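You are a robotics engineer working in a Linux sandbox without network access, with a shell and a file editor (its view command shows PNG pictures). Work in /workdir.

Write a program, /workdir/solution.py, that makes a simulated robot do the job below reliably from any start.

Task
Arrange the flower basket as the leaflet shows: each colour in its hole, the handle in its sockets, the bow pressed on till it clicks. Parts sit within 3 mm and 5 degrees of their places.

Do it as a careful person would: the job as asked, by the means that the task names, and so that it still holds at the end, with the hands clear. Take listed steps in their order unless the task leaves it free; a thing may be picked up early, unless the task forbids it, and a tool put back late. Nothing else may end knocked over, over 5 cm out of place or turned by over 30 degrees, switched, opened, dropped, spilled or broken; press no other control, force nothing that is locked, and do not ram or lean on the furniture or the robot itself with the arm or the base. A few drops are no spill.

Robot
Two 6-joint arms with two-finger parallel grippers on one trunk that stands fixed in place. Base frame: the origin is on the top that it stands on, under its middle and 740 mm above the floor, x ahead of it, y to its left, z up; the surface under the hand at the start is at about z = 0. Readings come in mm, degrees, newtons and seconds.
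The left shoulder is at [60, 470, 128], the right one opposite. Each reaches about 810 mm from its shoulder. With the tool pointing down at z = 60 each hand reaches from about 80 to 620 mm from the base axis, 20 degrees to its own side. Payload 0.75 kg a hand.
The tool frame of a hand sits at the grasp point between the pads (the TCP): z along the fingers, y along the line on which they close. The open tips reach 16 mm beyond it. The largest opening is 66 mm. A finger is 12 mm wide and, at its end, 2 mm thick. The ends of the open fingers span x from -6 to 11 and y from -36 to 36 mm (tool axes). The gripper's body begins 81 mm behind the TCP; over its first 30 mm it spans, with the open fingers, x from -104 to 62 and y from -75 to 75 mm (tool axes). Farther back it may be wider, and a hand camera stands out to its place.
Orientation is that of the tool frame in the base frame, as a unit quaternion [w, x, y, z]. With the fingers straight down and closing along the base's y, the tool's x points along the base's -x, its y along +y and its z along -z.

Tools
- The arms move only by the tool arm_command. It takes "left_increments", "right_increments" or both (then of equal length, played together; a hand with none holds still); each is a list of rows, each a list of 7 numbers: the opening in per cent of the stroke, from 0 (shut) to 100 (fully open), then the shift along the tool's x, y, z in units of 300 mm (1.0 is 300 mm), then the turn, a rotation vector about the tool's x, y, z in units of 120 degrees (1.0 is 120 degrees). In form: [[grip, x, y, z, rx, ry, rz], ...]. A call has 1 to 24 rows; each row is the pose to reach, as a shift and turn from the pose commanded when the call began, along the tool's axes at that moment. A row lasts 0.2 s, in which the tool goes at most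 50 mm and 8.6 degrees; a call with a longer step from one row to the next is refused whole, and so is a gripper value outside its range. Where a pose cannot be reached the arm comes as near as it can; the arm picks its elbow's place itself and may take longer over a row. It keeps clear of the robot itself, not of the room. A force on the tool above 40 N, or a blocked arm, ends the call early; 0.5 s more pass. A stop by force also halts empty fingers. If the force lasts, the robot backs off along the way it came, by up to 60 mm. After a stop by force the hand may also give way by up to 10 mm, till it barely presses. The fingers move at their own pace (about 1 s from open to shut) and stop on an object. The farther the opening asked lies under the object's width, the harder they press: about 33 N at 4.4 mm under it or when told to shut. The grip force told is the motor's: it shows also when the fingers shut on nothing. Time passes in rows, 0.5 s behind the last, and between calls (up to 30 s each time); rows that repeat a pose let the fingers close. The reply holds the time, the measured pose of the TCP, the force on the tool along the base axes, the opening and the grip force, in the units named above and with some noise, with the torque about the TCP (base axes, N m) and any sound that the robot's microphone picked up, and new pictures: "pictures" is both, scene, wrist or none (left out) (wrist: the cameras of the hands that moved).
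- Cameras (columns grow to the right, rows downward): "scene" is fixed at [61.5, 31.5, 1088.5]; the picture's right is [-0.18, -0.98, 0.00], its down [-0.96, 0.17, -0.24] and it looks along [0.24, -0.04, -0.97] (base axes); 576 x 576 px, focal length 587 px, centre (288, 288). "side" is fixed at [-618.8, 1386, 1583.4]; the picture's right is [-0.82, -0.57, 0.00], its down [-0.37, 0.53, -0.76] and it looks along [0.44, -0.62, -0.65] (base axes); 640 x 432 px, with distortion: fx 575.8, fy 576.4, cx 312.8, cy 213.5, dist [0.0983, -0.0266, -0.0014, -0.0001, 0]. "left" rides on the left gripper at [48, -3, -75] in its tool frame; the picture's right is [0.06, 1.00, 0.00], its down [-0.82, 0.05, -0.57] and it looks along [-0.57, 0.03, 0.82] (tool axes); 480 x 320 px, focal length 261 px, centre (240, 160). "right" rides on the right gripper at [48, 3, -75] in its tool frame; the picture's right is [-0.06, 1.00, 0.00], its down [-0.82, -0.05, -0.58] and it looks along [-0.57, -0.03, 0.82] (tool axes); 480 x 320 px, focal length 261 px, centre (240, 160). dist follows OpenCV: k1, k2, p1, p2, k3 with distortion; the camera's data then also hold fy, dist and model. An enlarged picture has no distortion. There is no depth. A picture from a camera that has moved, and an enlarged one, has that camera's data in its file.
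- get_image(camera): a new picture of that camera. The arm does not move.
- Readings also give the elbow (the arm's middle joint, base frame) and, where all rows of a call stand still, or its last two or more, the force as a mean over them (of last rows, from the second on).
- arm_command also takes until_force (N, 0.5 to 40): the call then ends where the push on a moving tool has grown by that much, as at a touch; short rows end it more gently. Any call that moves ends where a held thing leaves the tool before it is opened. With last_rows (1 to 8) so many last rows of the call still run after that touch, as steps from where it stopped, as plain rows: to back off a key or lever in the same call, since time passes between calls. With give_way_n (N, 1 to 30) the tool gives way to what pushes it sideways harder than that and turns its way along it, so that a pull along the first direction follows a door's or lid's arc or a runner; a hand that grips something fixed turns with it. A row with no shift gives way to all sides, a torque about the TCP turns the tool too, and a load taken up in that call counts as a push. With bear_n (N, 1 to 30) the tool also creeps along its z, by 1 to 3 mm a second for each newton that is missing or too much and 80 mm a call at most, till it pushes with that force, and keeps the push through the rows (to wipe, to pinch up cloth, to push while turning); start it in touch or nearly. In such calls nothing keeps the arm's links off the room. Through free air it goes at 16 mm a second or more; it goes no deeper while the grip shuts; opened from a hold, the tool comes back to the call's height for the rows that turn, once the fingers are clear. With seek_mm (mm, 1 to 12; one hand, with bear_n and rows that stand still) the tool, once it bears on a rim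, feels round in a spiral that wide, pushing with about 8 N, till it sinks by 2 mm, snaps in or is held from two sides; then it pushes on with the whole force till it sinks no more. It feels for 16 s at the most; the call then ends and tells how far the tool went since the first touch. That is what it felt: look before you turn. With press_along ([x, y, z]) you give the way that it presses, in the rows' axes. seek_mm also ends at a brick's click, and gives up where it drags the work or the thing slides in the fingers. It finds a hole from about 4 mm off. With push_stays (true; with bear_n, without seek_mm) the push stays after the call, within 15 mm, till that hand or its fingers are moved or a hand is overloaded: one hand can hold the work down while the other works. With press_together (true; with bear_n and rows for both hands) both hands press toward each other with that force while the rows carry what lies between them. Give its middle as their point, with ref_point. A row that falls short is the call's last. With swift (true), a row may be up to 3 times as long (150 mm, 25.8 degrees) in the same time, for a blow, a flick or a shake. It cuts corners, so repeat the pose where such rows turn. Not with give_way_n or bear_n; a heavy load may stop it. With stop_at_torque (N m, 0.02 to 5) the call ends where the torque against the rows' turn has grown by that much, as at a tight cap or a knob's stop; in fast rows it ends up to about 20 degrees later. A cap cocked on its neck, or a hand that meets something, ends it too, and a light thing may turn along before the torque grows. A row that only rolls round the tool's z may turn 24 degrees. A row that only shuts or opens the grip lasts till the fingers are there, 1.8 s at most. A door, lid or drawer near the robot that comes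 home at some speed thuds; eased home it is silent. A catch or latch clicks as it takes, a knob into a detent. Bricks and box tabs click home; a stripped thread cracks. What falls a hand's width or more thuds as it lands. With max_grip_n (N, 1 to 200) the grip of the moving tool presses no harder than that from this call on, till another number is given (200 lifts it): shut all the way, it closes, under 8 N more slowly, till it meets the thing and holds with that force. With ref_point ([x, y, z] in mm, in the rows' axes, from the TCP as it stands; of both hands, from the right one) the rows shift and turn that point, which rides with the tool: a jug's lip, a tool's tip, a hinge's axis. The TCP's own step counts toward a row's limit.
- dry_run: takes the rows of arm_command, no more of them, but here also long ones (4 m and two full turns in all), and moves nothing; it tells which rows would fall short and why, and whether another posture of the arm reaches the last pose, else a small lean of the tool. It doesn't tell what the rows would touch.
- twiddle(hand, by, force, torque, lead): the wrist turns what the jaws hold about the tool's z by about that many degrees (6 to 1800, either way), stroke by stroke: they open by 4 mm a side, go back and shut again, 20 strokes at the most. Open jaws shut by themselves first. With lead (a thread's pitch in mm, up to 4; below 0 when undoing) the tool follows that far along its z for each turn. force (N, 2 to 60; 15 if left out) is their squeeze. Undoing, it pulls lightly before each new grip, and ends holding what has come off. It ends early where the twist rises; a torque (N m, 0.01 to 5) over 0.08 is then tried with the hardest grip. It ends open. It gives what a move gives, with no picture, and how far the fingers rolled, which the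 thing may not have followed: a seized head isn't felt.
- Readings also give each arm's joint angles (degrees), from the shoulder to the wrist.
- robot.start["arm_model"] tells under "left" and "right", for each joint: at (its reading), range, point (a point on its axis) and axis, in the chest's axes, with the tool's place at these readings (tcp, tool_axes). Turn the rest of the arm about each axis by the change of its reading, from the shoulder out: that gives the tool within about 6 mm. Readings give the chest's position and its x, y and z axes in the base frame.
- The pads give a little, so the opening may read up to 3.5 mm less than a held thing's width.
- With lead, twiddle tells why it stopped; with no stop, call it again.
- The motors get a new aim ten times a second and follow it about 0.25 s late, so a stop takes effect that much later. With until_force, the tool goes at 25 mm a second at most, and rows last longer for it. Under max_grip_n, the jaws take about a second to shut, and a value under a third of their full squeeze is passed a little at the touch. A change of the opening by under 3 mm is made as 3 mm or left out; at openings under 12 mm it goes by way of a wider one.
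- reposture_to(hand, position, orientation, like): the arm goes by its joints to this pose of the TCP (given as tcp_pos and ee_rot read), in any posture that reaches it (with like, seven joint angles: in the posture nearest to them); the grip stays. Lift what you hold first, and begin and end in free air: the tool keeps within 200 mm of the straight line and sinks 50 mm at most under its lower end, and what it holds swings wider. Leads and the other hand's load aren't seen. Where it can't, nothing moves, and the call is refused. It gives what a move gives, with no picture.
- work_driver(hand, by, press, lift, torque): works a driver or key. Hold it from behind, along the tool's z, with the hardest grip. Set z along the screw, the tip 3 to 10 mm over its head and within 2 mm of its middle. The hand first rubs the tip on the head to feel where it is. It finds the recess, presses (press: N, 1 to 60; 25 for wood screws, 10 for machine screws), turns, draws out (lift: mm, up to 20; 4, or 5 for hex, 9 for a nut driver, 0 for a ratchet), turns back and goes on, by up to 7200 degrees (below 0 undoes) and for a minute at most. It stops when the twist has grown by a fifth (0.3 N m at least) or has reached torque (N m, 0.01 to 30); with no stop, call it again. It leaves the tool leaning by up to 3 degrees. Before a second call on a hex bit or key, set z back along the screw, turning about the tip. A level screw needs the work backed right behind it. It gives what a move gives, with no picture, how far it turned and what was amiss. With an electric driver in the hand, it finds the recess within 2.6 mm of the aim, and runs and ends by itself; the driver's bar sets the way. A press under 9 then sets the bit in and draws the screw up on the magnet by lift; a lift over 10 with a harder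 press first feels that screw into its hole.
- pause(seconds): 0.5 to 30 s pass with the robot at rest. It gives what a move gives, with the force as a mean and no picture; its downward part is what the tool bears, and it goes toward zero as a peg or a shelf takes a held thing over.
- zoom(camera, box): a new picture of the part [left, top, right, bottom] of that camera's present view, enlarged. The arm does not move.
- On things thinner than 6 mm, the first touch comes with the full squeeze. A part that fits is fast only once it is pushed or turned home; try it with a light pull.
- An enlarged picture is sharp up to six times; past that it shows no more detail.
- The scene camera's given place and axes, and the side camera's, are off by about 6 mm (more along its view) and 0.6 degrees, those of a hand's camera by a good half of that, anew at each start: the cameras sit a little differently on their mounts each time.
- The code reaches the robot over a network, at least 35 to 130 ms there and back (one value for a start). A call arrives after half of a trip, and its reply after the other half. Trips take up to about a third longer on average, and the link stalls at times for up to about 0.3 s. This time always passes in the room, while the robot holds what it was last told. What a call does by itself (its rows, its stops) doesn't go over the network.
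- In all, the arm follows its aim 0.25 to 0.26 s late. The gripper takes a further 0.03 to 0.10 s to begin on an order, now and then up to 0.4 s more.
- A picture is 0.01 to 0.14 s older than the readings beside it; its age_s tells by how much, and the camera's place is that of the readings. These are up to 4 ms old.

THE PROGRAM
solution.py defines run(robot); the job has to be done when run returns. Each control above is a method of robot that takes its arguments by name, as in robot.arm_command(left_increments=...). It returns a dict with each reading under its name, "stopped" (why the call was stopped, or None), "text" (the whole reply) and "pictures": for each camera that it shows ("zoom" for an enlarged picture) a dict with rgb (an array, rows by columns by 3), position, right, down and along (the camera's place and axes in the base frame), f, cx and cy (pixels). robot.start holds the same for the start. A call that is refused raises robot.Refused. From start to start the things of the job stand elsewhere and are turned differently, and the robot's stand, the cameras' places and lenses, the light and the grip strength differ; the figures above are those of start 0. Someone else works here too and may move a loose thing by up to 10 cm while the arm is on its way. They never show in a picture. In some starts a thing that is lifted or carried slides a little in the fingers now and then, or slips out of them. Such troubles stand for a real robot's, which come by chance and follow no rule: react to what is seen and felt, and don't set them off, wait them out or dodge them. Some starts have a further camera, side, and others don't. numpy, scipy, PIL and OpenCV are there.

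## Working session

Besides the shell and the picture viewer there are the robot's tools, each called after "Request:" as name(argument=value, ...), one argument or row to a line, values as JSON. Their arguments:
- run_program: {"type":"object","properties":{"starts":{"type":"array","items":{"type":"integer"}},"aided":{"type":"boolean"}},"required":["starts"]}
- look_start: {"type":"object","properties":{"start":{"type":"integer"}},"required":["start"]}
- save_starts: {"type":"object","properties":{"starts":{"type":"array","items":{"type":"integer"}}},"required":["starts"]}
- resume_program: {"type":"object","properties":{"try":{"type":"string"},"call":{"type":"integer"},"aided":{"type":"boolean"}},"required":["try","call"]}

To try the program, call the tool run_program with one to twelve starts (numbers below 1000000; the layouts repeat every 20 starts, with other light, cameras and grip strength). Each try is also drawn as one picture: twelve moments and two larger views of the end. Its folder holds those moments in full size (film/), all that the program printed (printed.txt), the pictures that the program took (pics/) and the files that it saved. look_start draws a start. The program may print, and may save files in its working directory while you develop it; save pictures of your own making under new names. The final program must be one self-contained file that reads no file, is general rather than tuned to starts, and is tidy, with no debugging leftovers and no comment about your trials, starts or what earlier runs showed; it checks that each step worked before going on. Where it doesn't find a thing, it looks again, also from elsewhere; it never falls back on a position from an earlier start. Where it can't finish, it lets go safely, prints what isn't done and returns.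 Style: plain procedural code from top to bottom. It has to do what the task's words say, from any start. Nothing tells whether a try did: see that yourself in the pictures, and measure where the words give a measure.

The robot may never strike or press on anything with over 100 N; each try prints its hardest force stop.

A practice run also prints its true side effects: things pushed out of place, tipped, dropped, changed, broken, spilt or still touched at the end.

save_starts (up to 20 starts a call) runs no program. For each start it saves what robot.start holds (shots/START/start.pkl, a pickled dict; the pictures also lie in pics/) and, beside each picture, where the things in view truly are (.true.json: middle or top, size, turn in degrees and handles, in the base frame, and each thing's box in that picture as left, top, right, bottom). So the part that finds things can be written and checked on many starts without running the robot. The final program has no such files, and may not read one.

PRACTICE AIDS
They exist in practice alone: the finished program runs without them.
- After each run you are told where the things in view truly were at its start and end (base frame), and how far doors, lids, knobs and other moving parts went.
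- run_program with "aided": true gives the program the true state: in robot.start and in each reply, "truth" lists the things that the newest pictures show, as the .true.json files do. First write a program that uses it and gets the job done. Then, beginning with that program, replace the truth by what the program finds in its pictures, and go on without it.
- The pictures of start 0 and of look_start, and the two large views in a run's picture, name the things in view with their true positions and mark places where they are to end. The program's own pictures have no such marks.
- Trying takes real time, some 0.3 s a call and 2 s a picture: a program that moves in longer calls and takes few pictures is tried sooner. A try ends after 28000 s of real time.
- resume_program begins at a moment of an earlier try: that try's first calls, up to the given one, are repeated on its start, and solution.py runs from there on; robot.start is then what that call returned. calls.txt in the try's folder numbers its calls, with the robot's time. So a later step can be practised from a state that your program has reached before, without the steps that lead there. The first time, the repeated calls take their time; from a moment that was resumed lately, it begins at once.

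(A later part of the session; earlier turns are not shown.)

```bash
cd /workdir && cat src/p2_shapes.py src/p3_camera.py
```

```text
# ---------------------------------------------------------------- the parts

# The holes of the stem block as the leaflet fills them: the near row from the left, then the far row.
HOLES = {'red': (-16, 48), 'yellow': (-16, 16), 'blue': (-16, -16), 'pink': (-16, -48),
         'white': (16, 48), 'purple': (16, 16), 'green': (16, -16), 'orange': (16, -48)}
STEM = {name: 61.5 if x < 0 else 89.5 for name, (x, _) in HOLES.items()}
RACK_HOLES = [np.array([75.0, s * y, 38]) for s in (1, -1) for y in (165, 220, 275, 330)]
HOLE_DEPTH = 28.0
LINER_Z = 44.5
BLOCK_RISE = 18.5
SPAN, LEG, PIN, STUD_FOOT, STUD_TOP = 75.5, 139.0, 18.5, 5.0, 14.5
STAND = np.array([-35.0, -250, 29.5])
ARCH = [(0, 0), (20, -1), (35, -4.5), (45, -9.5), (55, -18.5), (62, -28.5), (69, -48.5), (73, -68.5), (SPAN, -95), (SPAN, -131)]
SLOPE = about(1, -54.4)


def box(middle, half, R=np.eye(3), radius=0.0):
    """A solid: a box, padded by radius."""
    return np.array(middle, float), R, np.array(half, float), radius


def rod(a, b, radius):
    a, b = np.array(a, float), np.array(b, float)
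    return box((a + b) / 2, [0, 0, norm(b - a) / 2], tool_axes(b - a, [0.6, 0.64, 0.48]), radius)


def edge(a, b, step=6.0, radius=0.0):
    """Outline points (place, tangent, radius, facing). Seen from above, the thing lies to their right."""
    a, b = np.array(a, float), np.array(b, float)
    count = max(1, round(norm(b - a) / step))
    return [[*(a + (b - a) * (i + 0.5) / count), *unit(b - a), radius, 0, 0, 0] for i in range(count)]


def tube(a, b, radius, step=6.0):
    return edge(a, b, step, radius) + edge(b, a, step, radius)


def rim(middle, radius, count, hole=False):
    spokes = about(2, np.arange(count) * 360 / count)
    return [[*(middle + radius * R[:, 0]), *(R[:, 1] if hole else -R[:, 1]), 0, 0, 0, 0] for R in spokes]


def ball(middle, radius, count, facing=(0, 0, 0)):
    i = np.arange(count) + 0.5
    height = 1 - 2 * i / count
    ways = np.column_stack([np.sqrt(1 - height ** 2) * np.cos(2.4 * i), np.sqrt(1 - height ** 2) * np.sin(2.4 * i), height])
    return [[*middle, *way, radius, *facing] for way in ways]


def loop(corners, step):
    return [point for a, b in zip(corners, corners[1:] + corners[:1]) for point in edge(a, b, step)]


def oblong(x, y):
    return [(x, y, 0), (x, -y, 0), (-x, -y, 0), (-x, y, 0)]


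def flower_shape(name):
    """From the middle of the head, with the stem along -z."""
    tip = -STEM[name]
    stem = tube([0, 0, -14], [0, 0, -24], 4.75, 3) + tube([0, 0, -28], [0, 0, tip + 3], 2.5, 3)
    return {'solids': [box([0, 0, 0], [0, 0, 0], radius=11.5), rod([0, 0, -12], [0, 0, -22], 4.8), rod([0, 0, -24], [0, 0, tip + 2.5], 2.5)],
            'outline': [(name, 0.8, ball([0, 0, 0], 11.2, 30)), ('stem', 0.15, stem + ball([0, 0, tip + 1.6], 1.6, 20, -Z))]}


def block_shape():
    """From the middle of its top, long along y."""
    holes = [point for x, y in HOLES.values() for point in rim(np.array([x, y, 0]), 2.8, 8, hole=True)]
    return {'solids': [box([0, 0, -18], [28, 65, 18])], 'outline': [('block', 0.15, holes), ('block', 0.3, loop(oblong(28, 65), 9))]}


def basket_shape():
    """From the middle of its liner's top, long along y."""
    t = np.radians(np.arange(0, 361, 22.5))
    wall = np.column_stack([51 * np.cbrt(np.cos(t)) * abs(np.cos(t)) ** 0.2, 92 * np.cbrt(np.sin(t)) * abs(np.sin(t)) ** 0.2, 0 * t - 13])
    walls = [box((a + b) / 2, [0, 21, norm(b - a) / 2], tool_axes(b - a, Z), 4.5) for a, b in zip(wall, wall[1:])]
    sockets = [point for s in (1, -1) for point in rim(s * SPAN * Y, 3.1, 14, hole=True)]
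    return {'solids': walls + [box([0, 0, -20], [42, 80, 20])],
            'outline': [('liner', 0.3, sockets), ('liner', 0.4, loop(oblong(29, 66)[::-1], 9))]}


def handle_shape():
    """From the middle of the cane at its top, spanning along y."""
    spans = [([0, s * a[0], a[1]], [0, s * b[0], b[1]]) for s in (1, -1) for a, b in zip(ARCH, ARCH[1:])]
    solids = [rod(a, b, 5) for a, b in spans] + [rod([0, 0, 0], [0, 0, STUD_TOP - 2.5], 2.5)]
    ends = tube([0, 0, STUD_FOOT + 1], [0, 0, STUD_TOP - 1], 2.5, 2) + ball([0, 0, STUD_TOP - 2], 2.2, 12, Z)
    for y in (SPAN, -SPAN):
        solids += [rod([0, y, -128], [0, y, 4 - LEG], 5.5), rod([0, y, -LEG], [0, y, 3 - LEG - PIN], 3)]
        ends += tube([0, y, 7 - LEG], [0, y, -LEG], 5.7, 2.5) + tube([0, y, -LEG - 2], [0, y, 2 - LEG - PIN], 2.8, 2)
        ends += ball([0, y, 2 - LEG - PIN], 2.1, 16, -Z)
    cane = [point for a, b in spans for point in tube(a, b, 4.7, 8)]
    return {'solids': solids, 'outline': [('handle', 0.5, cane), ('handle', 0.15, ends)]}


def bow_shape():
    """From the middle of the knot's underside, with the loops along y."""
    solids = [box([0, 0, 8], [2, 2, 3], radius=5)]
    loops = []
    for s in (1, -1):
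        solids += [box([0, s * 13, 8], [1, 3, 1], radius=5), box([0, s * 23, 8], [7, 3, 3], radius=3.5)]
        corners = [(-s * 4.3, s * 8, 9), (-s * 10.8, s * 28.5, 9), (s * 10.8, s * 28.5, 9), (s * 4.3, s * 8, 9)]
        loops += [point for a, b in zip(corners, corners[1:]) for point in edge(a, b, 3.5)]
    return {'solids': solids, 'outline': [('bow', 0.6, loops), ('bow', 0.3, rim(15 * Z, 6.8, 16))]}


def leaflet_shape():
    """From the middle of its foot."""
    left, right, up = np.array([0, 210, 2]), np.array([0, -210, 2]), 110 * SLOPE[:, 0]
    return {'solids': [box(SLOPE @ [160, 0, -30], [160, 212, 30], SLOPE, 4)],
            'outline': [('white', 1.0, edge(right, left, 14)), ('white', 1.0, edge(left, left + up, 8) + edge(right + up, right, 8))]}


SHAPE = {name: flower_shape(name) for name in HOLES}
SHAPE.update(block=block_shape(), basket=basket_shape(), handle=handle_shape(), bow=bow_shape(), leaflet=leaflet_shape())
FLOOR = [box([0, 0, -50], [2000, 2000, 50]), box([0, 0, 0], [*BOARD_HALF, BOARD_Z])]
FIXTURES = [box([75, s * 247.5, 19], [15, 100, 19]) for s in (1, -1)] + [box(STAND * [1, 1, 0.5], [15, 92, STAND[2] / 2])]

# A finger's section at each depth: z, least and most x, inner and outer face from the opening.
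FINGER = np.array([[16.5, -1.5, 8, 0, 1.5], [0, -8, 11.5, 1.5, 9], [-20, -16, 15.5, 3.5, 19], [-38, -23, 21, 5.5, 27],
                   [-55, -29, 29, 7.5, 29], [-74, -21, 21, 8, 29]])
GRIPPER_BODY = ([[x, y, -91, 22] for x in (-18, 8) for y in range(-63, 64, 18)]
                + [[x, y, z, 28] for x, z in ((-78, -118), (-92, -110)) for y in (-6, 6)]
                + [[50, 0, -84, 17], [33, 0, -86, 12], [-52, 0, -122, 22], [-3, 0, -120, 42], [0, 0, -160, 46], [0, 0, -200, 44]])


def finger_points(opening):
    """Points on the two fingers, in the tool frame."""
    points = []
    for z in (16.5, 12, 7, 1, -6, -14, -23, -33, -44, -55, -68):
        x0, x1, inner, outer = [np.interp(-z, -FINGER[:, 0], column) for column in FINGER.T[1:]]
        points += [[x, opening / 2 + y, z] for x in np.linspace(x0, x1, 3 if z > -10 else 4) for y in (inner, outer)]
    return np.array([points, np.array(points) * [1, -1, 1]])


def placed(solids, p, R):
    return [(p + R @ middle, R @ axes, half, radius) for middle, axes, half, radius in solids]


def as_spheres(solids):
    spheres = []
    for middle, R, half, radius in solids:
        steps = [np.linspace(-h, h, int(np.ceil(2 * h / (16 if half.min() > 10 else 9))) + 1) for h in half]
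        spheres += [[*(middle + R @ point), radius] for point in itertools.product(*steps)]
    return np.array(spheres)


def where(name):
    """The pose of a thing, held or not."""
    for arm in ARMS:
        if ARM[arm]['load'] and ARM[arm]['load'][0] == name:
            p, R = pose(arm)
            return p + R @ ARM[arm]['load'][1], R @ ARM[arm]['load'][2]
    return THING[name]['p'], THING[name]['R']


# ---------------------------------------------------------------- keeping clear

def arm_spheres(arm, q, opening, load=None):
    """Middles and radii of spheres that cover the arm, and what it holds, at each of the joint readings."""
    fingers = finger_points(opening).reshape(-1, 3)
    spheres = [np.column_stack([fingers, 0 * fingers[:, 0]]), GRIPPER_BODY]
    if load:
        spheres.append(as_spheres(placed(SHAPE[load[0]]['solids'], load[1], load[2])))
    spheres = np.vstack(spheres)
    p, R, P, _ = true_chain(arm, np.atleast_2d(q))
    links = [P[:, 2] + t * (P[:, k] - P[:, 2]) for k, parts in ((0, (0.15, 0.3, 0.45)), (3, np.arange(0, 0.9, 0.14))) for t in parts]
    middles = np.concatenate([p[:, None] + spheres[:, :3] @ np.swapaxes(R, 1, 2), np.stack(links, 1)], 1)
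    return middles, np.r_[spheres[:, 3], np.full(len(links), 42.0)]


def arm_solids(arm, q=None, extra=0.0):
    p, R, P, _ = true_chain(arm, ARM[arm]['q'] if q is None else q)
    hand = [box([-5, 0, -90], [28, 72, 13], radius=5), rod([-80, 0, -116], [-90, 0, -112], 30), rod([-80, 0, -120], [48, 0, -86], 15),
            rod([0, 0, -120], [0, 0, -200], 42)]
    for y in (ARM[arm]['width'] / 2, -ARM[arm]['width'] / 2):
        out = np.sign(y)
        hand += [rod([3, y + out, 13], [2, y + 5 * out, -2], 4.5), rod([2, y + 6 * out, -6], [0, y + 12 * out, -25], 10),
                 box([0, y + 18 * out, -52], [16, 1, 16], radius=11)]
    solids = placed(hand, p, R) + [rod(P[0], P[2], 40), rod(P[2], P[3], 38)]
    return [(middle, axes, half, radius + extra) for middle, axes, half, radius in solids]


def obstacles(but=()):
    """The solids of the fixtures and of all things, without the floor and the arms."""
    solids = FIXTURES + [rod(STATE['pole'], STATE['pole'] + 1000 * Z, 28), rod(STATE['pole'], STATE['pole'] + 30 * Z, 58)]
    for arm in ARMS:
        foot = ARM[arm]['base'][0] * [1, 1, 0]
        solids += [rod(foot, foot + 100 * Z, 68), box(foot, [70, 70, 0], radius=36)]
    for name in THING:
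        if name not in but:
            solids += placed(SHAPE[name]['solids'], *where(name))
    return solids


def clearance(middles, radii, solids, enough=30.0):
    """The least gap between each set of spheres and the solids, if it is under enough."""
    gaps = np.full(len(middles), enough)
    if not len(middles):
        return gaps
    radii = np.broadcast_to(radii, middles.shape[1:2])
    low, high = middles.min(0) - radii[:, None], middles.max(0) + radii[:, None]
    for middle, R, half, radius in solids:
        size = abs(R) @ half + radius + enough
        near = np.all((high > middle - size) & (low < middle + size), 1)
        if near.any():
            beyond = abs((middles[:, near] - middle) @ R) - half
            gap = np.sqrt((np.maximum(beyond, 0) ** 2).sum(-1)) + np.minimum(beyond.max(-1), 0) - radii[near]
            gaps = np.minimum(gaps, gap.min(1) - radius)
    return gaps


def in_sight(eyes, points, solids):
    """The gap that each line from an eye to a point leaves to the solids; its last few millimetres do not count."""
    eyes, points = np.broadcast_arrays(np.atleast_2d(eyes), np.atleast_2d(points))
    steps = 3 + np.arange(1, 44) ** 1.55
    way = unit(eyes - points)[:, None] * np.minimum(steps, norm(eyes - points)[:, None] - 25)[..., None]
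    return clearance(points[:, None] + way, 0.0, solids, 10.0)

# ---------------------------------------------------------------- cameras

def camera(picture):
    u, _, v = np.linalg.svd(np.column_stack([picture['right'], picture['down'], picture['along']]))
    return {'p': np.array(picture['position'], float), 'R': u @ v, 'f': float(picture['f']),
            'c': np.array([picture['cx'], picture['cy']], float) - 0.5, 'rgb': np.asarray(picture['rgb'])}


def project(cam, points):
    local = (np.asarray(points, float) - cam['p']) @ cam['R']
    return cam['c'] + cam['f'] * local[..., :2] / np.maximum(local[..., 2:], 1e-3)


def rays(cam, uv):
    d = (np.asarray(uv, float) - cam['c']) / cam['f']
    return np.concatenate([d, np.ones_like(d[..., :1])], -1) @ cam['R'].T


def on_level(cam, uv, z):
    d = rays(cam, uv)
    return cam['p'] + d * ((z - cam['p'][2]) / np.minimum(d[..., 2:], -1e-3))


def pixel_grid(cam):
    rows, columns = cam['rgb'].shape[:2]
    return np.stack(np.meshgrid(np.arange(columns), np.arange(rows)), -1).astype(float)


def in_picture(cam, uv, margin=1):
    return np.all((uv >= margin) & (uv <= np.array(cam['rgb'].shape[1::-1]) - 1 - margin), -1)


def sample(image, uv):
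    flat = np.asarray(uv, np.float32).reshape(-1, 2)
    count = len(flat)
    flat = np.vstack([flat, np.zeros((-count % 512, 2), np.float32)]).reshape(-1, 512, 2)
    values = cv2.remap(image, flat, None, cv2.INTER_LINEAR, borderMode=cv2.BORDER_REPLICATE)
    return values.reshape((-1,) + image.shape[2:])[:count].reshape(np.shape(uv)[:-1] + image.shape[2:])


def disk(size):
    return cv2.getStructuringElement(cv2.MORPH_ELLIPSE, (int(size) | 1, int(size) | 1))


def hand_camera(arm, q=None):
    """The true pose of a hand's camera, with its lens and no picture."""
    state = ARM[arm]
    q = state['q'] if q is None else q
    p, R = true_chain(arm, q)[:2]
    e = state['error']
    return {'p': p + R @ (state['mount'][0] + e[6:9]), 'R': R @ turn(e[9:12]) @ state['mount'][1],
            'f': state['lens'][0], 'c': state['lens'][1], 'name': arm, 'tool': (p, R), 'width': state['width'], 'q': q}


def placed_camera(name):
    return STATE['scene'] if name == 'scene' else hand_camera(name)


def with_picture(name, picture):
    seen = camera(picture)
    return dict(placed_camera(name), f=seen['f'], c=seen['c'], rgb=seen['rgb'], images={},
                arms={arm: ARM[arm]['q'] for arm in ARMS})


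def finger_mask(cam, margin=1.2):
    """The pixels that a hand's own fingers may hide."""
    images = cam.setdefault('images', {})
    if margin not in images:
        images[margin] = mask = np.zeros(cam['rgb'].shape[:2], np.uint8)
        for points in finger_points(cam['width']) if cam['name'] != 'scene' else []:
            uv = project(cam, cam['tool'][0] + points[points[:, 2] > -50] @ cam['tool'][1].T)
            hull = cv2.convexHull(np.clip(uv, -9000, 9000).astype(np.int32))
            cv2.fillConvexPoly(mask, hull, 1)
            cv2.polylines(mask, [hull], True, 1, int(2 * margin * cam['f'] / 100) + 1)
    return images[margin]


def look(name):
    return with_picture(name, call('get_image', camera=name)['pictures'][name])


def zoom(name, frame):
    return with_picture(name, call('zoom', camera=name, box=np.round(frame).astype(int).tolist())['pictures']['zoom'])


def look_closely(name, points, margin=10.0):
    """An enlarged picture that holds the points, with a margin in millimetres."""
    cam = placed_camera(name)
    size = 2 * cam['c'] + 1
    points = np.reshape(points, (-1, 3))
    uv = project(cam, points) + 0.5
    pad = (margin * cam['f'] / np.maximum((points - cam['p']) @ cam['R'][:, 2], 20))[:, None]
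    low, high = np.clip((uv - pad).min(0), 0, size), np.clip((uv + pad).max(0), 0, size)
    half = size / 2 * np.clip(((high - low) / size).max(), 1 / 6, 1)
    middle = np.clip((low + high) / 2, half, size - half)
    return zoom(name, np.r_[middle - half, middle + half])


# ---------------------------------------------------------------- calibration by the board's grid

def tints(rgb):
    """Warmth and greenness of each pixel, whatever its brightness."""
    r, g, b = np.moveaxis(np.log(np.asarray(rgb, np.float32) + 4), -1, 0)
    return np.stack([r - b, g - (r + b) / 2], -1)


def grid_points(cam, margin=30):
    """Pixels on the thin bright lines of the board, and their weights."""
    ground = on_level(cam, pixel_grid(cam), BOARD_Z)
    distance = norm(ground - cam['p'])
    inside = (abs(ground[..., 0]) < 135 + margin) & (abs(ground[..., 1]) < 385 + margin)
    inside &= 20 * cam['f'] * (cam['p'][2] - BOARD_Z) / distance ** 2 > 7
    if inside.sum() < 2000:
        return np.zeros((0, 2)), np.zeros(0)
    width = cam['f'] / np.median(distance[inside]) * 0.5
    size = int(2 * np.ceil(1.5 + width) + 1)
    smooth = cv2.medianBlur(cam['rgb'], size + 2)
    light = np.log(smooth.astype(np.float32).mean(-1) + 4)
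    tint = tints(smooth)
    grey = (tint[..., 0] < 0.3) & (tint[..., 0] > -0.65) & (abs(tint[..., 1]) < 0.14) & (light > 3.6) & (light < 5.4)
    usable = inside & (cv2.erode(grey.astype(np.uint8), disk(5)) > 0)
    usable &= cv2.morphologyEx(light, cv2.MORPH_GRADIENT, disk(size + 2)) < 0.16
    if usable.sum() < 1000:
        return np.zeros((0, 2)), np.zeros(0)
    ridge = cv2.GaussianBlur(np.log(cam['rgb'].astype(np.float32).mean(-1) + 4) - light, (0, 0), max(0.6, width / 2))
    ridge -= 0.5 * cv2.blur(ridge, (2 * size + 1, 2 * size + 1))
    noise = 1.48 * np.median(abs(ridge[usable] - np.median(ridge[usable])))
    v, u = np.nonzero(usable & (ridge > max(0.02, 2.8 * noise)))
    keep = slice(None, None, len(u) // 6000 + 1)
    return np.column_stack([u, v])[keep].astype(float), np.minimum(ridge[v, u], 0.12)[keep]


def grid_fit(cam, uv, weight, widths=(3, 2, 1.5, 1, 0.7, 0.7, 0.7)):
    """Moves a camera till the points lie on grid lines. Returns it, its information and a score."""
    p, R = cam['p'], cam['R']
    local = rays(dict(cam, R=np.eye(3)), uv)
    damping = np.diag([1 / 25] * 3 + [1 / np.radians(2) ** 2] * 3)
    each = np.arange(len(uv))
    for width in widths:
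        d = local @ R.T
        depth = (BOARD_Z - p[2]) / np.minimum(d[:, 2], -1e-3)
        reach = d * depth[:, None]
        ground = p + reach
        slope = np.concatenate([np.tile(np.eye(2), (len(d), 1, 1)), -(d[:, :2] / d[:, 2:])[..., None]], -1)
        size = np.hypot(norm((slope @ R)[..., :2]) * depth[:, None] / cam['f'], 0.3)
        off = ((ground[:, :2] + [0, 10]) % 20 - 10) / size
        nearer = abs(off).argmin(1)
        off, slope = off[each, nearer], slope[each, nearer] / size[each, nearer, None]
        J = np.hstack([slope, np.cross(reach, slope)])
        on_grid = (abs(ground[:, 0]) < 131.5) & (abs(ground[:, 1]) < 381.5)
        weighted = J.T * (1.25 * on_grid * weight / (1 + (off / width) ** 2) ** 2)
        information = weighted @ J
        step = np.linalg.solve(information + damping, -weighted @ off)
        p, R = p + step[:3], turn(np.degrees(step[3:])) @ R
    score = np.average(np.exp(-off ** 2 / 2) - np.minimum(0.9, size.sum(1) / 8), weights=weight * on_grid + 1e-9)
    return dict(cam, p=p, R=R), information, score


def grid_search(cam, uv, weight, degrees, millimetres):
    """As grid_fit, for a camera that may be off by this much. It may end whole squares off."""
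    ground = on_level(cam, uv, BOARD_Z)
    distance = norm(ground - cam['p'])
    spread = norm(ground - np.median(ground[distance <= np.percentile(distance, 70)], 0))
    order = np.argsort(spread)
    core = order[:max(300, (spread < 80).sum())]
    core = core[::len(core) // 600 + 1]
    d = rays(cam, uv[core])
    steps = np.arange(-(degrees // 1.5), degrees // 1.5 + 1) * 1.5
    height = cam['p'][2] - BOARD_Z
    count = millimetres // (0.025 * height)
    heights = height * (1 + 0.025 * np.arange(-count, count + 1))
    found = []
    for a, b in itertools.product(steps, steps):
        turns = about(2, steps) @ turn([a, b, 0])
        e = d @ np.swapaxes(turns, 1, 2)
        waves = np.exp(-0.1j * np.pi * heights[:, None, None, None] * e[..., :2] / e[..., 2:])
        sums = np.einsum('hknj,n->hkj', waves, weight[core])
        strength = np.sqrt(abs(sums)).sum(-1)
        i, k = np.unravel_index(strength.argmax(), strength.shape)
        xy = [10, 0] - np.angle(sums[i, k]) * 10 / np.pi
        xy += 20 * np.round((cam['p'][:2] - xy) / 20)
        found.append((strength[i, k], dict(cam, p=np.r_[xy, heights[i] + BOARD_Z], R=turns[k] @ cam['R'])))
    fits = []
    for _, fit in sorted(found, key=lambda f: -f[0])[:4]:
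        for radius in (90, 140):
            near = order[:max(300, (spread < radius).sum())]
            fit = grid_fit(fit, uv[near], weight[near], (3, 2, 1.5))[0]
        fits.append(grid_fit(fit, uv, weight))
    return max(fits, key=lambda f: f[2])


def outline_contrast(cam, tint, gap=4.0):
    """How sharply the tint changes across each of the board's two pairs of edges, as this camera would see them."""
    scores = []
    for axis in (0, 1):
        along = np.arange(-BOARD_HALF[1 - axis], BOARD_HALF[1 - axis], 4.0)
        total = 0.0
        for sign in (-1, 1):
            points = np.zeros((2, len(along), 3))
            points[..., 1 - axis] = along
            points[0, :, axis], points[0, :, 2] = sign * (BOARD_HALF[axis] - gap), BOARD_Z
            points[1, :, axis] = sign * (BOARD_HALF[axis] + gap)
            uv = project(cam, points)
            inner, outer = sample(tint, uv)
            seen = in_picture(cam, uv).all(0) & (inner[:, 0] < 0.3)
            total += np.clip(outer[:, 0] - inner[:, 0], -0.4, 0.4)[seen].sum()
        scores.append(total)
    return np.array(scores)


def count_squares(cam):
    """Shifts a camera by whole grid squares till the board's outline fits. Returns it and the weaker contrast."""
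    tint = tints(cv2.GaussianBlur(cam['rgb'], (0, 0), 0.7))
    shifts = [np.array([i, j, 0]) for i in range(-60, 61, 20) for j in range(-60, 61, 20)]
    scores = np.array([outline_contrast(dict(cam, p=cam['p'] + shift), tint) for shift in shifts])
    best = scores.sum(1).argmax()
    return dict(cam, p=cam['p'] + shifts[best]), scores[best].min()


def find_board(cam):
    """The board's middle and turn in the base frame, from a whole picture of the scene camera."""
    tint = tints(cv2.GaussianBlur(cam['rgb'], (0, 0), 0.7))[..., 0]
    xs, ys = np.arange(-50, 750, 2.0), np.arange(-720, 720, 2.0)
    plane = np.stack([*np.meshgrid(xs, ys, indexing='ij'), np.full((len(xs), len(ys)), 3.0)], -1)
    best = (-np.inf, None, None)
    for yaw in np.arange(-10, 10.1, 1.0):
        uv = project(cam, plane @ about(2, yaw).T)
        flat = sample(tint, uv)
        seen = in_picture(cam, uv)
        score = 0
        for axis, length in ((0, (401, 1)), (1, (1, 151))):
            rise = np.clip(np.roll(flat, -3, axis) - np.roll(flat, 3, axis), -0.4, 0.4) * seen
            rise = cv2.boxFilter(rise.astype(np.float32), -1, length, normalize=False, borderType=cv2.BORDER_CONSTANT)
            half = int(BOARD_HALF[axis] / 2)
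            score = score + (np.roll(rise, -half, axis) - np.roll(rise, half, axis)) * (1 + axis)
        score = cv2.blur(score, (3, 3))[100:300, 220:500]
        i, j = np.unravel_index(score.argmax(), score.shape)
        if score[i, j] > best[0]:
            best = (score[i, j], about(2, yaw) @ [xs[100 + i], ys[220 + j], 0], yaw)
    if best[0] < 100:
        raise Trouble('the parts board was not found')
    return best[1], best[2]


def calibrate_scene():
    """Places the scene camera and, roughly, the arms in the board frame."""
    cam = camera(call('get_image', camera='scene')['pictures']['scene'])
    middle, yaw = find_board(cam)
    B = about(2, -yaw)
    for arm in ARMS:
        ARM[arm]['base'] = (B @ (ARM[arm]['shoulder'] - middle), B)
    STATE['pole'] = B @ -middle
    STATE['scene'] = cam = dict(cam, p=B @ (cam['p'] - middle), R=B @ cam['R'], name='scene')
    views = [look_closely('scene', corners_of([0, y, BOARD_Z], [140, 140, 0]), 0) for y in (-270, 0, 270)]
    points = [grid_points(view, 10) for view in views]
    uv = np.vstack([(p[0] - view['c']) * views[0]['f'] / view['f'] + views[0]['c'] for p, view in zip(points, views)])
    if len(uv) > 500:
        fit, _, score = grid_search(views[0], uv, np.concatenate([p[1] for p in points]), 1.5, 30)
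        if score > 0.3:
            STATE['scene'] = count_squares(dict(cam, p=fit['p'], R=fit['R']))[0]
    STATE['grey'] = np.median(sample(cam['rgb'], project(STATE['scene'], [
        [x, y, BOARD_Z] for x in range(-140, 141, 10) for y in range(-390, 391, 10)])), 0)


def corners_of(middle, half):
    return np.asarray(middle, float) + np.array(list(itertools.product((-1, 1), repeat=3))) * half


def view_terms(arm, view):
    """By how much a measured camera pose differs from the arm's model, and how the errors would move it."""
    q, p, R, _ = view
    cam = hand_camera(arm, q)
    _, tool, P, A = true_chain(arm, q)

    def spins(axes, points):
        return np.radians(np.hstack([np.cross(axes, cam['p'] - points), axes]))

    def shifts(axes):
        return np.hstack([axes, 0 * axes])

    joints = spins(A, P)
    sag = joints * weight_torque(q)[:, None]
    J = np.vstack([joints, shifts(tool.T), spins(tool.T, cam['p']), shifts(np.eye(3)), spins(np.eye(3), P[0]),
                   sag[1], sag[2], sag[3] + sag[4]]).T
    return np.r_[p - cam['p'], np.radians(turn_of(R @ cam['R'].T))], J


def fit_arm(arm, rounds=1):
    """Fits the arm's errors to all its views; later views count for more."""
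    state = ARM[arm]
    for _ in range(rounds):
        H = np.diag(1 / ERROR_SIZE ** 2)
        g = -H @ state['error']
        for age, view in enumerate(reversed(state['views'])):
            miss, J = view_terms(arm, view)
            weight = view[3] / (1 + miss @ view[3] @ miss / (30 if rounds == 1 else 1e4)) * (0.25 + 0.75 * 0.8 ** age)
            H += J.T @ weight @ J
            g += J.T @ weight @ miss
        state['error'] = state['error'] + np.linalg.solve(H, g)
    state['spread'] = np.linalg.inv(H)


def learn_from(cam):
    """Adds a hand's picture of the grid to its arm's calibration. True if the picture was of use."""
    arm = cam['name']
    state = ARM[arm]
    first = not state['views']
    uv, weight = grid_points(cam, 60 if first else 10)
    if len(uv) < 400:
        return False
    if first:
        fit = grid_search(cam, uv, weight, 10.5, 20)[0]
        fit, contrast = count_squares(fit)
        if contrast < 3:
            return False
        fit, information, score = grid_fit(fit, uv, weight)
    elif len(state['views']) < 5:
        fit, information, score = grid_search(cam, uv, weight, 3, 8)
        shift = 20 * np.round((cam['p'] - fit['p']) / 20) * [1, 1, 0]
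        fit, information, score = grid_fit(dict(fit, p=fit['p'] + shift), uv, weight, (1, 0.7, 0.7))
    else:
        fit, information, score = grid_fit(cam, uv, weight)
    if score < 0.35:
        return False
    doubt = np.linalg.inv(16 * information + 1e-6 * np.eye(6)) + np.diag([0.2 ** 2] * 3 + [np.radians(0.05) ** 2] * 3)
    view = (state['q'].copy(), fit['p'], fit['R'], np.linalg.inv(doubt))
    if len(state['views']) >= 5:
        miss, J = view_terms(arm, view)
        if miss @ np.linalg.solve(doubt + J @ state['spread'] @ J.T, miss) > 250:
            return False
    state['views'] = state['views'][:12] + state['views'][12:][-25:] + [view]
    fit_arm(arm, 3 if len(state['views']) <= 5 else 1)
    return True


def look_by_hand(arm):
    """A whole picture of a hand's camera, which also keeps the calibration fresh."""
    cam = look(arm)
    learn_from(cam)
    return dict(hand_camera(arm), rgb=cam['rgb'])


def calibrate_arm(arm):
    """Shows the hand's camera the board from many postures, high above all things."""
    s = SIDE[arm]
    corner_views = [(-20, 300, 235, -10, -10), (-40, 330, 245, 10, -15), (20, 300, 240, 50, -10), (40, 290, 235, 110, -10)]
    further_views = [(-30, 250, 235, -45, -20), (-70, 130, 225, -80, -5), (-50, 60, 225, -60, 15), (-80, 150, 225, -10, -10),
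                     (0, 200, 235, -140, -15), (30, 300, 240, -160, 0), (0, 320, 240, -90, -25), (-20, 260, 235, 0, -20),
                     (-20, 230, 235, 60, -10), (-50, 330, 240, 10, 0)]
    for views in (corner_views, further_views):
        for x, y, z, heading, lean in views:
            q = joints_for(arm, np.array([x, s * y, z]), pointing(s * heading, lean))
            if not within_limits(q):
                continue
            sweep(arm, [q])
            if learn_from(look(arm)) and views is corner_views:
                break
        if not ARM[arm]['views']:
            raise Trouble('the ' + arm + ' hand does not see the board')
    if len(ARM[arm]['views']) < 5:
        raise Trouble('the ' + arm + ' arm could not be calibrated')


PARK = np.array([12.0, -24, 104, 0, 85, 0])


def park_joints(arm):
    return PARK * [SIDE[arm], 1, 1, 1, 1, 1]


def clear_the_view():
    """Lifts both hands and swings them out beside the board."""
    for arm in ARMS:
        p, R = chain(ARM[arm]['q'])[:2]
        high = solve_chain(p * [0.93, 0.93, 0] + Z * max(p[2], 140), R)
        reset_aim(arm, high)
        sweep(arm, [park_joints(arm)])
```

```bash
cd /workdir && cat src/p4_seeing.py src/dev_hooks.py dv.py t10.py e1.py both.sh
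```

```text
# ---------------------------------------------------------------- seeing the parts

# Each colour as a direction in the plane of tints, its spread in degrees and its least strength.
COLOURS = {'red': (-21, 6, 0.6), 'yellow': (21, 4, 0.6), 'blue': (163, 11, 0.25), 'pink': (-50, 12, 0.09),
           'purple': (-114, 11, 0.2), 'green': (73, 10, 0.25), 'orange': (8, 4, 0.9), 'stem': (73, 10, 0.22),
           'block': (108, 11, 0.17), 'liner': (39, 9, 0.25), 'handle': (12, 7, 0.22), 'bow': (-32, 7, 0.4)}


def colour_image(cam, colour):
    """The picture, with a fourth channel that tells how much each pixel is of this colour."""
    images = cam.setdefault('images', {})
    if colour not in images:
        smooth = cv2.GaussianBlur(cam['rgb'].astype(np.float32), (0, 0), 0.8)
        tint = tints(smooth) - STATE['neutral'][cam['name']]
        light = smooth.max(-1)
        if colour == 'white':
            share = np.exp(-(tint[..., 0] / 0.17) ** 2 - (tint[..., 1] / 0.07) ** 2) * np.clip(light / 60 - 1, 0, 1)
        else:
            hue, spread, least = COLOURS[colour]
            along, across = np.moveaxis(tint @ about(2, hue)[:2, :2], -1, 0)
            width = np.hypot(0.045, along * np.radians(spread))
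            share = np.exp(-(across / width) ** 4 / 16) * np.clip(2 * along / least - 1, 0, 1) * np.clip(light / 14 - 1, 0, 1)
        images[colour] = np.dstack([smooth + 0.5, 255 * share * (finger_mask(cam) == 0)]).astype(np.uint8)
    return images[colour]


def colours_at(cam, colour, uv):
    return sample(colour_image(cam, colour), uv) * np.float32([1, 1, 1, 1 / 255])


def silhouette(points, eye):
    """Where outline points appear from the eye, their outward normals, and which of them count."""
    points = np.asarray(points)
    sight = unit(points[:, :3] - eye[..., None, :])
    across = np.cross(points[:, 3:6], sight)
    normals = unit(across)
    facing = (normals * points[:, 7:]).sum(-1) >= 0.6 * norm(points[:, 7:]) * norm(np.cross(sight, points[:, 7:]))
    return points[:, :3] + points[:, 6:7] * normals, normals, facing & (norm(across) > 0.12)


def edge_strength(inside, just_inside, just_outside, outside):
    return inside[..., 3] * (1 - 0.7 * outside[..., 3]) * norm(just_inside[..., :3] - just_outside[..., :3])


def match(name, views, p, R, width=2.0):
    """How well the pictures show the thing at each of these poses, from 0 to 1."""
    scores = []
    for colour, _, points in SHAPE[name]['outline']:
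        found, sought = np.zeros(len(p)), np.zeros(len(p))
        for cam in views:
            some = in_picture(cam, project(cam, p), -60) | (len(views) == 1) | (name in ('handle', 'leaflet'))
            if not some.any():
                continue
            P, N, counts = silhouette(points, np.einsum('nij,ni->nj', R[some], cam['p'] - p[some]))
            uv = project(cam, p[some, None] + np.stack([P - width * N, P + width * N]) @ np.swapaxes(R[some], 1, 2))
            inside, outside = colours_at(cam, colour, uv)
            counts &= in_picture(cam, uv[0]) & (sample(finger_mask(cam), uv[0]) == 0)
            if name in HOLES:
                counts &= (R[some, 2, 2:] < 0.95) | (P[..., 2] > HOLE_DEPTH - STEM[name])
            found[some] += (np.minimum(edge_strength(inside, inside, outside, outside) / 30, 1) * counts).sum(1)
            sought[some] += counts.sum(1)
        scores.append(found / (sought + 0.3 * len(points)) + 0.02)
    return np.prod(scores, 0) ** (1 / len(scores))


def edge_offsets(cam, colour, P, N, reach):
    """How far along its normal each outline point finds an edge of this colour, and how surely."""
    pixel = np.median(norm(P - cam['p'])) / cam['f']
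    step = max(pixel / 2, reach / 16)
    near, far = max(1, round(1.2 * pixel / step)), max(2, round(max(2.2 * pixel, 0.7) / step))
    count = int(np.ceil(max(reach, 1.5 * pixel) / step)) + 1
    offsets = np.arange(-count - far, count + far + 1) * step
    profile = colours_at(cam, colour, project(cam, P[:, None] + offsets[:, None] * N[:, None]))
    parts = [profile[:, far + k:len(offsets) - far + k] for k in (-far, -near, near, far)]
    offsets = offsets[far:-far]
    strength = edge_strength(*parts)
    contrast = norm(parts[1][..., :3] - parts[2][..., :3])
    peaks = (contrast[:, 1:-1] >= contrast[:, :-2]) & (contrast[:, 1:-1] >= contrast[:, 2:])
    best = 1 + (strength[:, 1:-1] * peaks * np.exp(-(offsets[1:-1] / (count * step)) ** 2)).argmax(1)
    each = np.arange(len(P))
    a, b, c = contrast[each, best - 1], contrast[each, best], contrast[each, best + 1]
    shift = np.clip((c - a) / np.maximum(2 * (2 * b - a - c), 1e-3), -0.5, 0.5)
    return offsets[best] + shift * step, np.minimum(strength[each, best] / 10, 1) * peaks[each, best - 1], pixel


def unhidden(name, cam, p, R):
    """The outline's parts, with only the points that this camera can see."""
    solids = obstacles(but=[name]) + [solid for arm in ARMS if arm != cam['name'] for solid in arm_solids(arm, cam['arms'][arm])]
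    if name in ('block', 'basket'):
        solids = [solid for solid in solids if clearance(p[None, None], 0.0, [solid])[0] > 1]
    if name in HOLES:
        solids += placed([box([0, 0, 0], [0, 0, 0], radius=10.0)], p, R)
    parts = []
    for colour, rough, points in SHAPE[name]['outline']:
        P, _, counts = silhouette(points, (cam['p'] - p) @ R)
        P = p + P @ R.T
        uv = project(cam, P)
        seen = counts & in_picture(cam, uv, 3) & (sample(finger_mask(cam), uv) == 0)
        seen[seen] = in_sight(cam['p'], P[seen], solids) > 0
        parts.append((colour, rough, np.asarray(points)[seen]))
    return parts


def fit_outline(name, views, p, R, doubt, reaches=(3, 2, 1.2, 0.8, 0.8), axes=np.eye(3), start=None):
    """Fits a thing, thought to be at this pose give or take doubt (mm, degrees), to its edges in the views.

    Returns the pose, the share of its outline that each view confirms, and the pose's covariance.
    """
    both = np.kron(np.eye(2), axes)
    prior = both @ np.diag(1 / np.r_[doubt[:3], np.radians(doubt[3:])] ** 2) @ both.T
    p0, R0 = p, R
    p, R = start or (p, R)
    outlines = [unhidden(name, cam, p, R) for cam in views]
    for reach in reaches:
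        H, g, shares = prior.copy(), prior @ np.r_[p0 - p, np.radians(turn_of(R0 @ R.T))], []
        for cam, parts in zip(views, outlines):
            rows, found = [np.zeros((0, 7))], []
            for colour, rough, points in parts:
                if len(points):
                    P, N, _ = silhouette(points, (cam['p'] - p) @ R)
                    P, N = P @ R.T, N @ R.T
                    offset, sure, pixel = edge_offsets(cam, colour, p + P, N, reach + 1.5 * rough)
                    error = np.hypot(0.4 * pixel, rough)
                    weight = sure / (1 + (offset / (1.5 * error + 0.7 * max(reach - 0.8, 0.2))) ** 2) ** 2
                    rows.append(np.column_stack([N, np.cross(P, N), offset]) * (np.sqrt(weight) / (1.5 * error))[:, None])
                    found += list(sure * (abs(offset) < 2 * error + 0.4))
            M = np.vstack(rows).T @ np.vstack(rows)
            M -= M[:, :3] @ np.linalg.solve(M[:3, :3] + np.eye(3) / 0.3 ** 2, M[:3])
            H, g = H + M[:6, :6], g + M[:6, 6]
            shares.append(np.sum(found) / max(len(found), 12))
        step = np.linalg.solve(H, g)
        p, R = p + step[:3], turn(np.degrees(step[3:])) @ R
    return p, R, np.array(shares), np.linalg.inv(H)


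def floor_height(p):
    return BOARD_Z * np.all(abs(p[..., :2]) < BOARD_HALF, -1)


def spots_of(cam, colour, height, size):
    """Places, this high above the floor, round which the picture shows a patch of the colour."""
    xs, ys = np.arange(-380, 300, 3.0), np.arange(-540, 540, 3.0)
    P = np.stack([*np.meshgrid(xs, ys, indexing='ij'), np.zeros((len(xs), len(ys)))], -1)
    P[..., 2] = floor_height(P) + height
    uv = project(cam, P)
    share = colours_at(cam, colour, uv)[..., 3] * in_picture(cam, uv)
    kernel = disk(size / 3).astype(np.float32)
    share = cv2.filter2D(share.astype(np.float32), -1, kernel / kernel.sum())
    P = P[(share > 0.35) & (share > 0.85 * cv2.dilate(share, disk(9)))]
    return P[clearance(P[:, None], 0.0, placed(SHAPE['leaflet']['solids'], *where('leaflet')), 5.0) > 0]


def guesses(name, cam):
    """Kinds of poses in which the thing may be: places, orientations to try at each, and the origin's offset."""
    if name == 'leaflet':
        places = [[x, y, 0] for x in range(140, 240, 3) for y in range(-180, 181, 4)]
        return [(np.array(places, float), about(2, np.arange(-6, 6.1, 1.5)), np.zeros(3))]
    if name in HOLES:
        holes = RACK_HOLES + [THING['block']['p'] + THING['block']['R'] @ [x, y, 0] for x, y in HOLES.values() if 'block' in THING]
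        standing = (np.array(holes) - HOLE_DEPTH * Z, turn([[a, b, 0] for a in (-2, 0, 2) for b in (-2, 0, 2)]), STEM[name] * Z)
        yaws = about(2, np.arange(0, 360, 6.0))
        if name == 'white':
            return [standing, (spots_of(cam, 'stem', 8, 6), yaws @ about(1, 83.0), 19 * Z)]
        heads = spots_of(cam, name, 11, 13)
        return [standing] + [(heads, yaws @ about(1, tilt), np.zeros(3)) for tilt in (80.0, 115.0, 145.0)]
    if name == 'handle':
        return [(STAND[None], about(1, np.arange(-9, 9.1, 0.5)), LEG * Z)]
    colour, height, size = {'block': ('block', 36, 44), 'basket': ('liner', LINER_Z - BOARD_Z, 56), 'bow': ('bow', 8, 7)}[name]
    return [(spots_of(cam, colour, height, size), about(2, np.arange(-90, 90, 4.0)), -8.0 * Z * (name == 'bow'))]


def looseness(name):
    """How far, in millimetres and degrees, a thing that rests may lie from a guess."""
    kinds = {'leaflet': [3, 3, 0.1, 0.1, 0.1, 1], 'handle': [3, 1, 1, 0.5, 1.5, 0.5], 'basket': [3, 3, 0.1, 0.1, 0.1, 2],
             'block': [3, 3, 0.7, 1, 1, 3], 'bow': [3, 3, 2, 6, 6, 5]}
    return np.array(kinds.get(name, [3, 3, 2, 6, 6, 6]))


def best_guess(name, views, first=None):
    """The pose at which the pictures show the thing best, and how well. The first views suggest the poses."""
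    pool = [(THING[name]['p'], THING[name]['R'])] if name in THING else []
    for cam in views[:first]:
        for places, turns, offset in guesses(name, cam):
            places = places[::len(places) * len(turns) // 40000 + 1]
            R = np.tile(turns, (len(places), 1, 1))
            p = np.repeat(places, len(turns), 0) + R @ offset
            scores = np.r_[(*[match(name, [cam], p[i:i + 3000], R[i:i + 3000]) for i in range(0, len(p), 3000)], [])]
            for _ in range(4):
                if len(p) and scores.max() > 0.15:
                    alike = np.nonzero(norm(p - p[scores.argmax()]) < 15)[0]
                    pool += [(p[k], R[k]) for k in alike[np.argsort(-scores[alike])[:8]]]
                    scores[alike] = 0
    if not pool:
        return 0.0, None, None
    p, R = map(np.array, zip(*pool))
    scores = match(name, views, p, R, 2.5)
    random = np.random.default_rng(0)
    for spread in (0.8, 0.6, 0.4, 0.25):
        top = np.repeat(np.argsort(-scores)[:8], 40)
        jitter = random.normal(0, spread, (len(top), 6)) * looseness(name) * (np.arange(len(top)) % 40 > 0)[:, None]
        p, R = p[top] + jitter[:, :3], turn(jitter[:, 3:]) @ R[top]
        scores = match(name, views, p, R, 1.5 + spread)
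    k = scores.argmax()
    return scores[k], p[k], R[k]

import pickle, time, os, traceback
DEV = {'n': 0, 'log': [], 'pic': 0, 't0': time.time(), 'time': 0}
np.set_printoptions(precision=2, suppress=True, linewidth=200)
_call = call
def call(name, **kw):
    r = _call(name, **kw)
    DEV['n'] += 1
    DEV['time'] = r.get('time_s') or DEV['time']
    DEV['last'] = r
    if r.get('truth'): DEV['truth'] = r['truth']
    if r.get('stopped'): note('STOPPED', r['stopped'])
    extra = [l for l in r['text'].splitlines() if not l.startswith(('time_s', 'left_', 'right_', 'chest', 'pictures', 'truth', 'taken', 'head pan')) and 'joints allow' not in l]
    if extra and name != 'zoom': note('text:', ' | '.join(extra)[:400])
    return r
_with_picture = with_picture
def with_picture(name, picture):
    cam = _with_picture(name, picture)
    os.makedirs('cams', exist_ok=True)
    DEV['pic'] = cam['id'] = DEV['n']
    ok, buf = cv2.imencode('.png', cam['rgb'][..., ::-1], [cv2.IMWRITE_PNG_COMPRESSION, 1])
    pickle.dump(dict(cam, rgb=buf, tag=DEV.get('tag', '')), open('cams/%04d.pkl' % DEV['n'], 'wb'))
    return cam
def note(*a):
    print('[%d %.0fs]' % (DEV['n'], DEV['time']), *[np.round(x, 2) if isinstance(x, (float, np.ndarray)) else x for x in a], file=open('log.txt', 'a'))
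def checkpoint(name):
    note('CHECKPOINT', name, 'real %.0fs' % (time.time() - DEV['t0']))
    pickle.dump(({k: v for k, v in STATE.items() if k != 'robot'}, ARM, THING, DEV['n']), open('ck_%s.pkl' % name, 'wb'))
def restore(robot, path):
    s, a, t, n = pickle.load(open('/workdir/' + path, 'rb'))
    STATE.update(s); ARM.update(a); THING.update(t); DEV['n'] = n; STATE['robot'] = robot
from lib import *
import glob, json
from PIL import Image
def loadcam(f):
    c=pickle.load(open(f,'rb')); c['rgb']=np.ascontiguousarray(cv2.imdecode(c['rgb'],1)[...,::-1]); return c
def cam_of(run,n): return loadcam(glob.glob(f'/workdir/runs/{run}*/cams/%04d.pkl'%n)[0])
def cams(run): return [loadcam(f) for f in sorted(glob.glob(f'/workdir/runs/{run}*/cams/*.pkl'))]
def ck(run,name): restore(None,glob.glob(f'/workdir/runs/{run}*/ck_{name}.pkl')[0][9:])
def scaled(c,s):
    return dict(c,rgb=cv2.resize(c['rgb'],None,fx=s,fy=s,interpolation=cv2.INTER_CUBIC if s>1 else cv2.INTER_AREA),f=c['f']*s,c=(c['c']+.5)*s-.5)
def dots(c,P,col=(255,0,0),r=2):
    for u in np.reshape(project(c,P),(-1,2)):
        if abs(u).max()<5000: cv2.circle(c['rgb'],(int(u[0]*16),int(u[1]*16)),int(r*16),col,-1,cv2.LINE_AA,4)
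    return c
def poly(c,P,col=(255,0,0),closed=False):
    cv2.polylines(c['rgb'],[np.clip(project(c,P)*16,-1e6,1e6).astype(np.int32)],closed,col,1,cv2.LINE_AA,4); return c
def label(im,t):
    cv2.putText(im,str(t),(3,14),0,.5,(0,0,0),3);cv2.putText(im,str(t),(3,14),0,.5,(255,255,0),1); return im
def sheet(ims,cols=3,out='/workdir/pics/a.png',w=None):
    ims=[label(i['rgb'].copy(),'%s %s'%(i.get('id',''),i.get('tag',''))) if isinstance(i,dict) else i for i in ims]
    if w: ims=[cv2.resize(i,(w,int(i.shape[0]*w/i.shape[1])),interpolation=cv2.INTER_AREA) for i in ims]
    w=max(i.shape[1] for i in ims); rows=[]
    for k in range(0,len(ims),cols):
        h=max(i.shape[0] for i in ims[k:k+cols]); R=np.zeros((h,w*cols,3),np.uint8)
        for j,i in enumerate(ims[k:k+cols]): R[:i.shape[0],j*w:j*w+i.shape[1]]=i
        rows.append(R)
    Image.fromarray(np.vstack(rows)).save(out)
def rect(c,o,u,v,ur,vr,s=4,grid=10):
    U,V=np.meshgrid(np.arange(ur[0],ur[1],1/s),np.arange(vr[0],vr[1],1/s))
    P=o+U[...,None]*u+V[...,None]*v
    uv=project(c,P).astype(np.float32)
    im=cv2.remap(c['rgb'],uv,None,cv2.INTER_CUBIC)
    if grid:
        ov=im.copy()
        for a in range(int(np.ceil(ur[0]/grid))*grid,int(ur[1]),grid):
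            x=int(round((a-ur[0])*s)); cv2.line(ov,(x,0),(x,im.shape[0]),(255,0,0) if a==0 else (0,200,255),1)
            if a%(2*grid)==0: cv2.putText(im,str(a),(x+1,10),0,.35,(255,0,255),1); cv2.putText(ov,str(a),(x+1,10),0,.35,(255,0,255),1)
        for a in range(int(np.ceil(vr[0]/grid))*grid,int(vr[1]),grid):
            y=int(round((a-vr[0])*s)); cv2.line(ov,(0,y),(im.shape[1],y),(255,0,0) if a==0 else (0,200,255),1)
            if a%(2*grid)==0: cv2.putText(im,str(a),(0,y-1),0,.35,(255,0,255),1); cv2.putText(ov,str(a),(0,y-1),0,.35,(255,0,255),1)
        im=cv2.addWeighted(im,.6,ov,.4,0)
    return im
def base_run(s): return ('010' if s<10 else '011')+'_start%d/'%s
def load_start(s):
    r=base_run(s); restore(None,'runs/'+r+'ck_cal.pkl')
    cs=[loadcam(f) for f in sorted(glob.glob('/workdir/runs/'+r+'cams/*.pkl'))]
    out=[]
    for c in cs:
        if c['name']=='scene': out.append(dict(c,p=STATE['scene']['p'],R=STATE['scene']['R']))
        else: out.append(dict(c,**{k:v for k,v in hand_camera(c['name'],c['q']).items() if k in('p','R','tool')}))
    return out
def truth_of(s):
    T={}
    for f in glob.glob(f'/workdir/shots/{s}/pics/*.true.json'):
        for t in json.load(open(f))['things']: T[t['name']]=t
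    o=np.array(T['grey parts board']['centre'])*[1,1,0]
    out={}
    for n,t in T.items():
        k=n.split()[0] if 'bunch' in n else n.split()[-1]
        out[k]=dict(c=np.array(t['centre'])-o,yaw=t['yaw'],tilt=t['tilt'],L=t['size'][2])
        if 'bunch' in n:
            a=np.radians(t['yaw']-90); b=np.radians(t['tilt']); up=np.array([np.sin(b)*np.cos(a),np.sin(b)*np.sin(a),np.cos(b)])
            out[k].update(up=up,head=out[k]['c']+up*(t['size'][2]/2-12.5))
    return out
def load_scene(s):
    cs=load_start(s)
    for c in cs: c['arms']={a:park_joints(a) for a in ARMS}
    STATE['neutral']={'scene':tints(STATE['grey'])+[.08,.02]}
    for a in ARMS:
        B=[]
        for c in cs:
            if c['name']==a:
                uv,w=grid_points(c,0); B.append(sample(cv2.medianBlur(c['rgb'],9),uv[sample(finger_mask(c),uv)==0]) if len(uv) else np.zeros((0,3)))
        STATE['neutral'][a]=np.median(tints(np.vstack(B)),0)+[.08,.02]
    THING.clear()
    return cs
def draw(c,name,p,R,col=(255,0,255),r=1):
    for colour,_,pts in SHAPE[name]['outline']:
        P,N,ok=silhouette(pts,(c['p']-p)@R); dots(c,p+P[ok]@R.T,col,r)
    return c
def crop(c,p,half,size=200):
    uv=project(c,p); h=half*c['f']/norm(c['p']-p); s=size/2/h
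    M=np.array([[s,0,size/2-s*uv[0]],[0,s,size/2-s*uv[1]]])
    return dict(c,rgb=cv2.warpAffine(c['rgb'],M,(size,size),flags=cv2.INTER_CUBIC),f=c['f']*s,c=(c['c']-uv)*s+size/2,images={})
from dv import *
import sys
BAD={(1,'right'),(5,'left'),(5,'right'),(17,'right')}
ims=[]
for s in map(int,sys.argv[1:]):
    cs=load_scene(s); T=truth_of(s); t0=time.time()
    tiles=[c for c in cs if c['tag']=='tile'][1:]; leaf=[c for c in cs if c['tag']=='leaflet']
    hands=[c for c in cs if c['name']!='scene' and (s,c['name']) not in BAD]
    out=[]
    for name in ['leaflet','basket','block','handle','bow']+list(HOLES):
        views=leaf if name=='leaflet' else tiles+hands
        sc,p,R=best_guess(name,views,1 if name=='leaflet' else 6)
        if p is None: out.append(name+' NONE'); continue
        THING[name]={'p':p,'R':R}
        t=T.get(name)
        if name in HOLES: e=norm(p-t['head']),angle(R[:,2],t['up'])
        elif t is None: e=0,0
        else: e=norm((p-t['c']+[95*(name=='leaflet'),0,0])[:2]),(np.degrees(np.arctan2(R[1,1],R[0,1]))-t['yaw']+90)%180-90
        bad=e[0]>3.5 or abs(e[1])>6
        out.append('%s %s%.2f'%(name[:3],'!%.1f/%.0f:'%e if bad else '',sc))
        if bad:
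            c=max(tiles+leaf,key=lambda c:c['f']*in_picture(c,project(c,p),30)); c=crop(c,p,230 if name=='leaflet' else 90 if name in('basket','block','handle') else 60,200); c['tag']='%d %s'%(s,name); ims.append(draw(c,name,p,R))
    print(s,'%.0fs'%(time.time()-t0),' '.join(out),flush=True)
sheet(ims[:24],8,out='pics/a%s.png'%sys.argv[1])
def run(robot):
    start_arms(robot)
    clear_the_view()
    calibrate_scene()
    note('base',ARM['left']['base'][0],STATE['scene']['p'],STATE['grey'])
    for arm in ARMS:
        calibrate_arm(arm)
        note(arm,len(ARM[arm]['views']),ARM[arm]['error'])
        note('worst',np.max([abs(view_terms(arm,v)[0]*[1,1,1,57,57,57]) for v in ARM[arm]['views']],0))
        sweep(arm,[park_joints(arm)])
    DEV['tag']='tile'
    look('scene')
    for x in (-170,90):
        for y in (-320,0,320):
            look_closely('scene',corners_of([x,y,10],[135,165,0]),0)
    DEV['tag']='leaflet'
    look_closely('scene',[[180,-300,0],[180,300,0],[380,-300,265],[380,300,265]],0)
    checkpoint('cal')
export OMP_NUM_THREADS=1 OPENBLAS_NUM_THREADS=1
python3 $1 0 1 2 3 4 5 6 7 8 9 > o1.txt 2>&1 & python3 $1 10 11 12 13 14 15 16 17 18 19 > o2.txt 2>&1; wait; cat o1.txt o2.txt; python3 -c "
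from dv import *
sheet([np.array(Image.open(f'pics/a{k}.png')) for k in (0,10)],1)"
```

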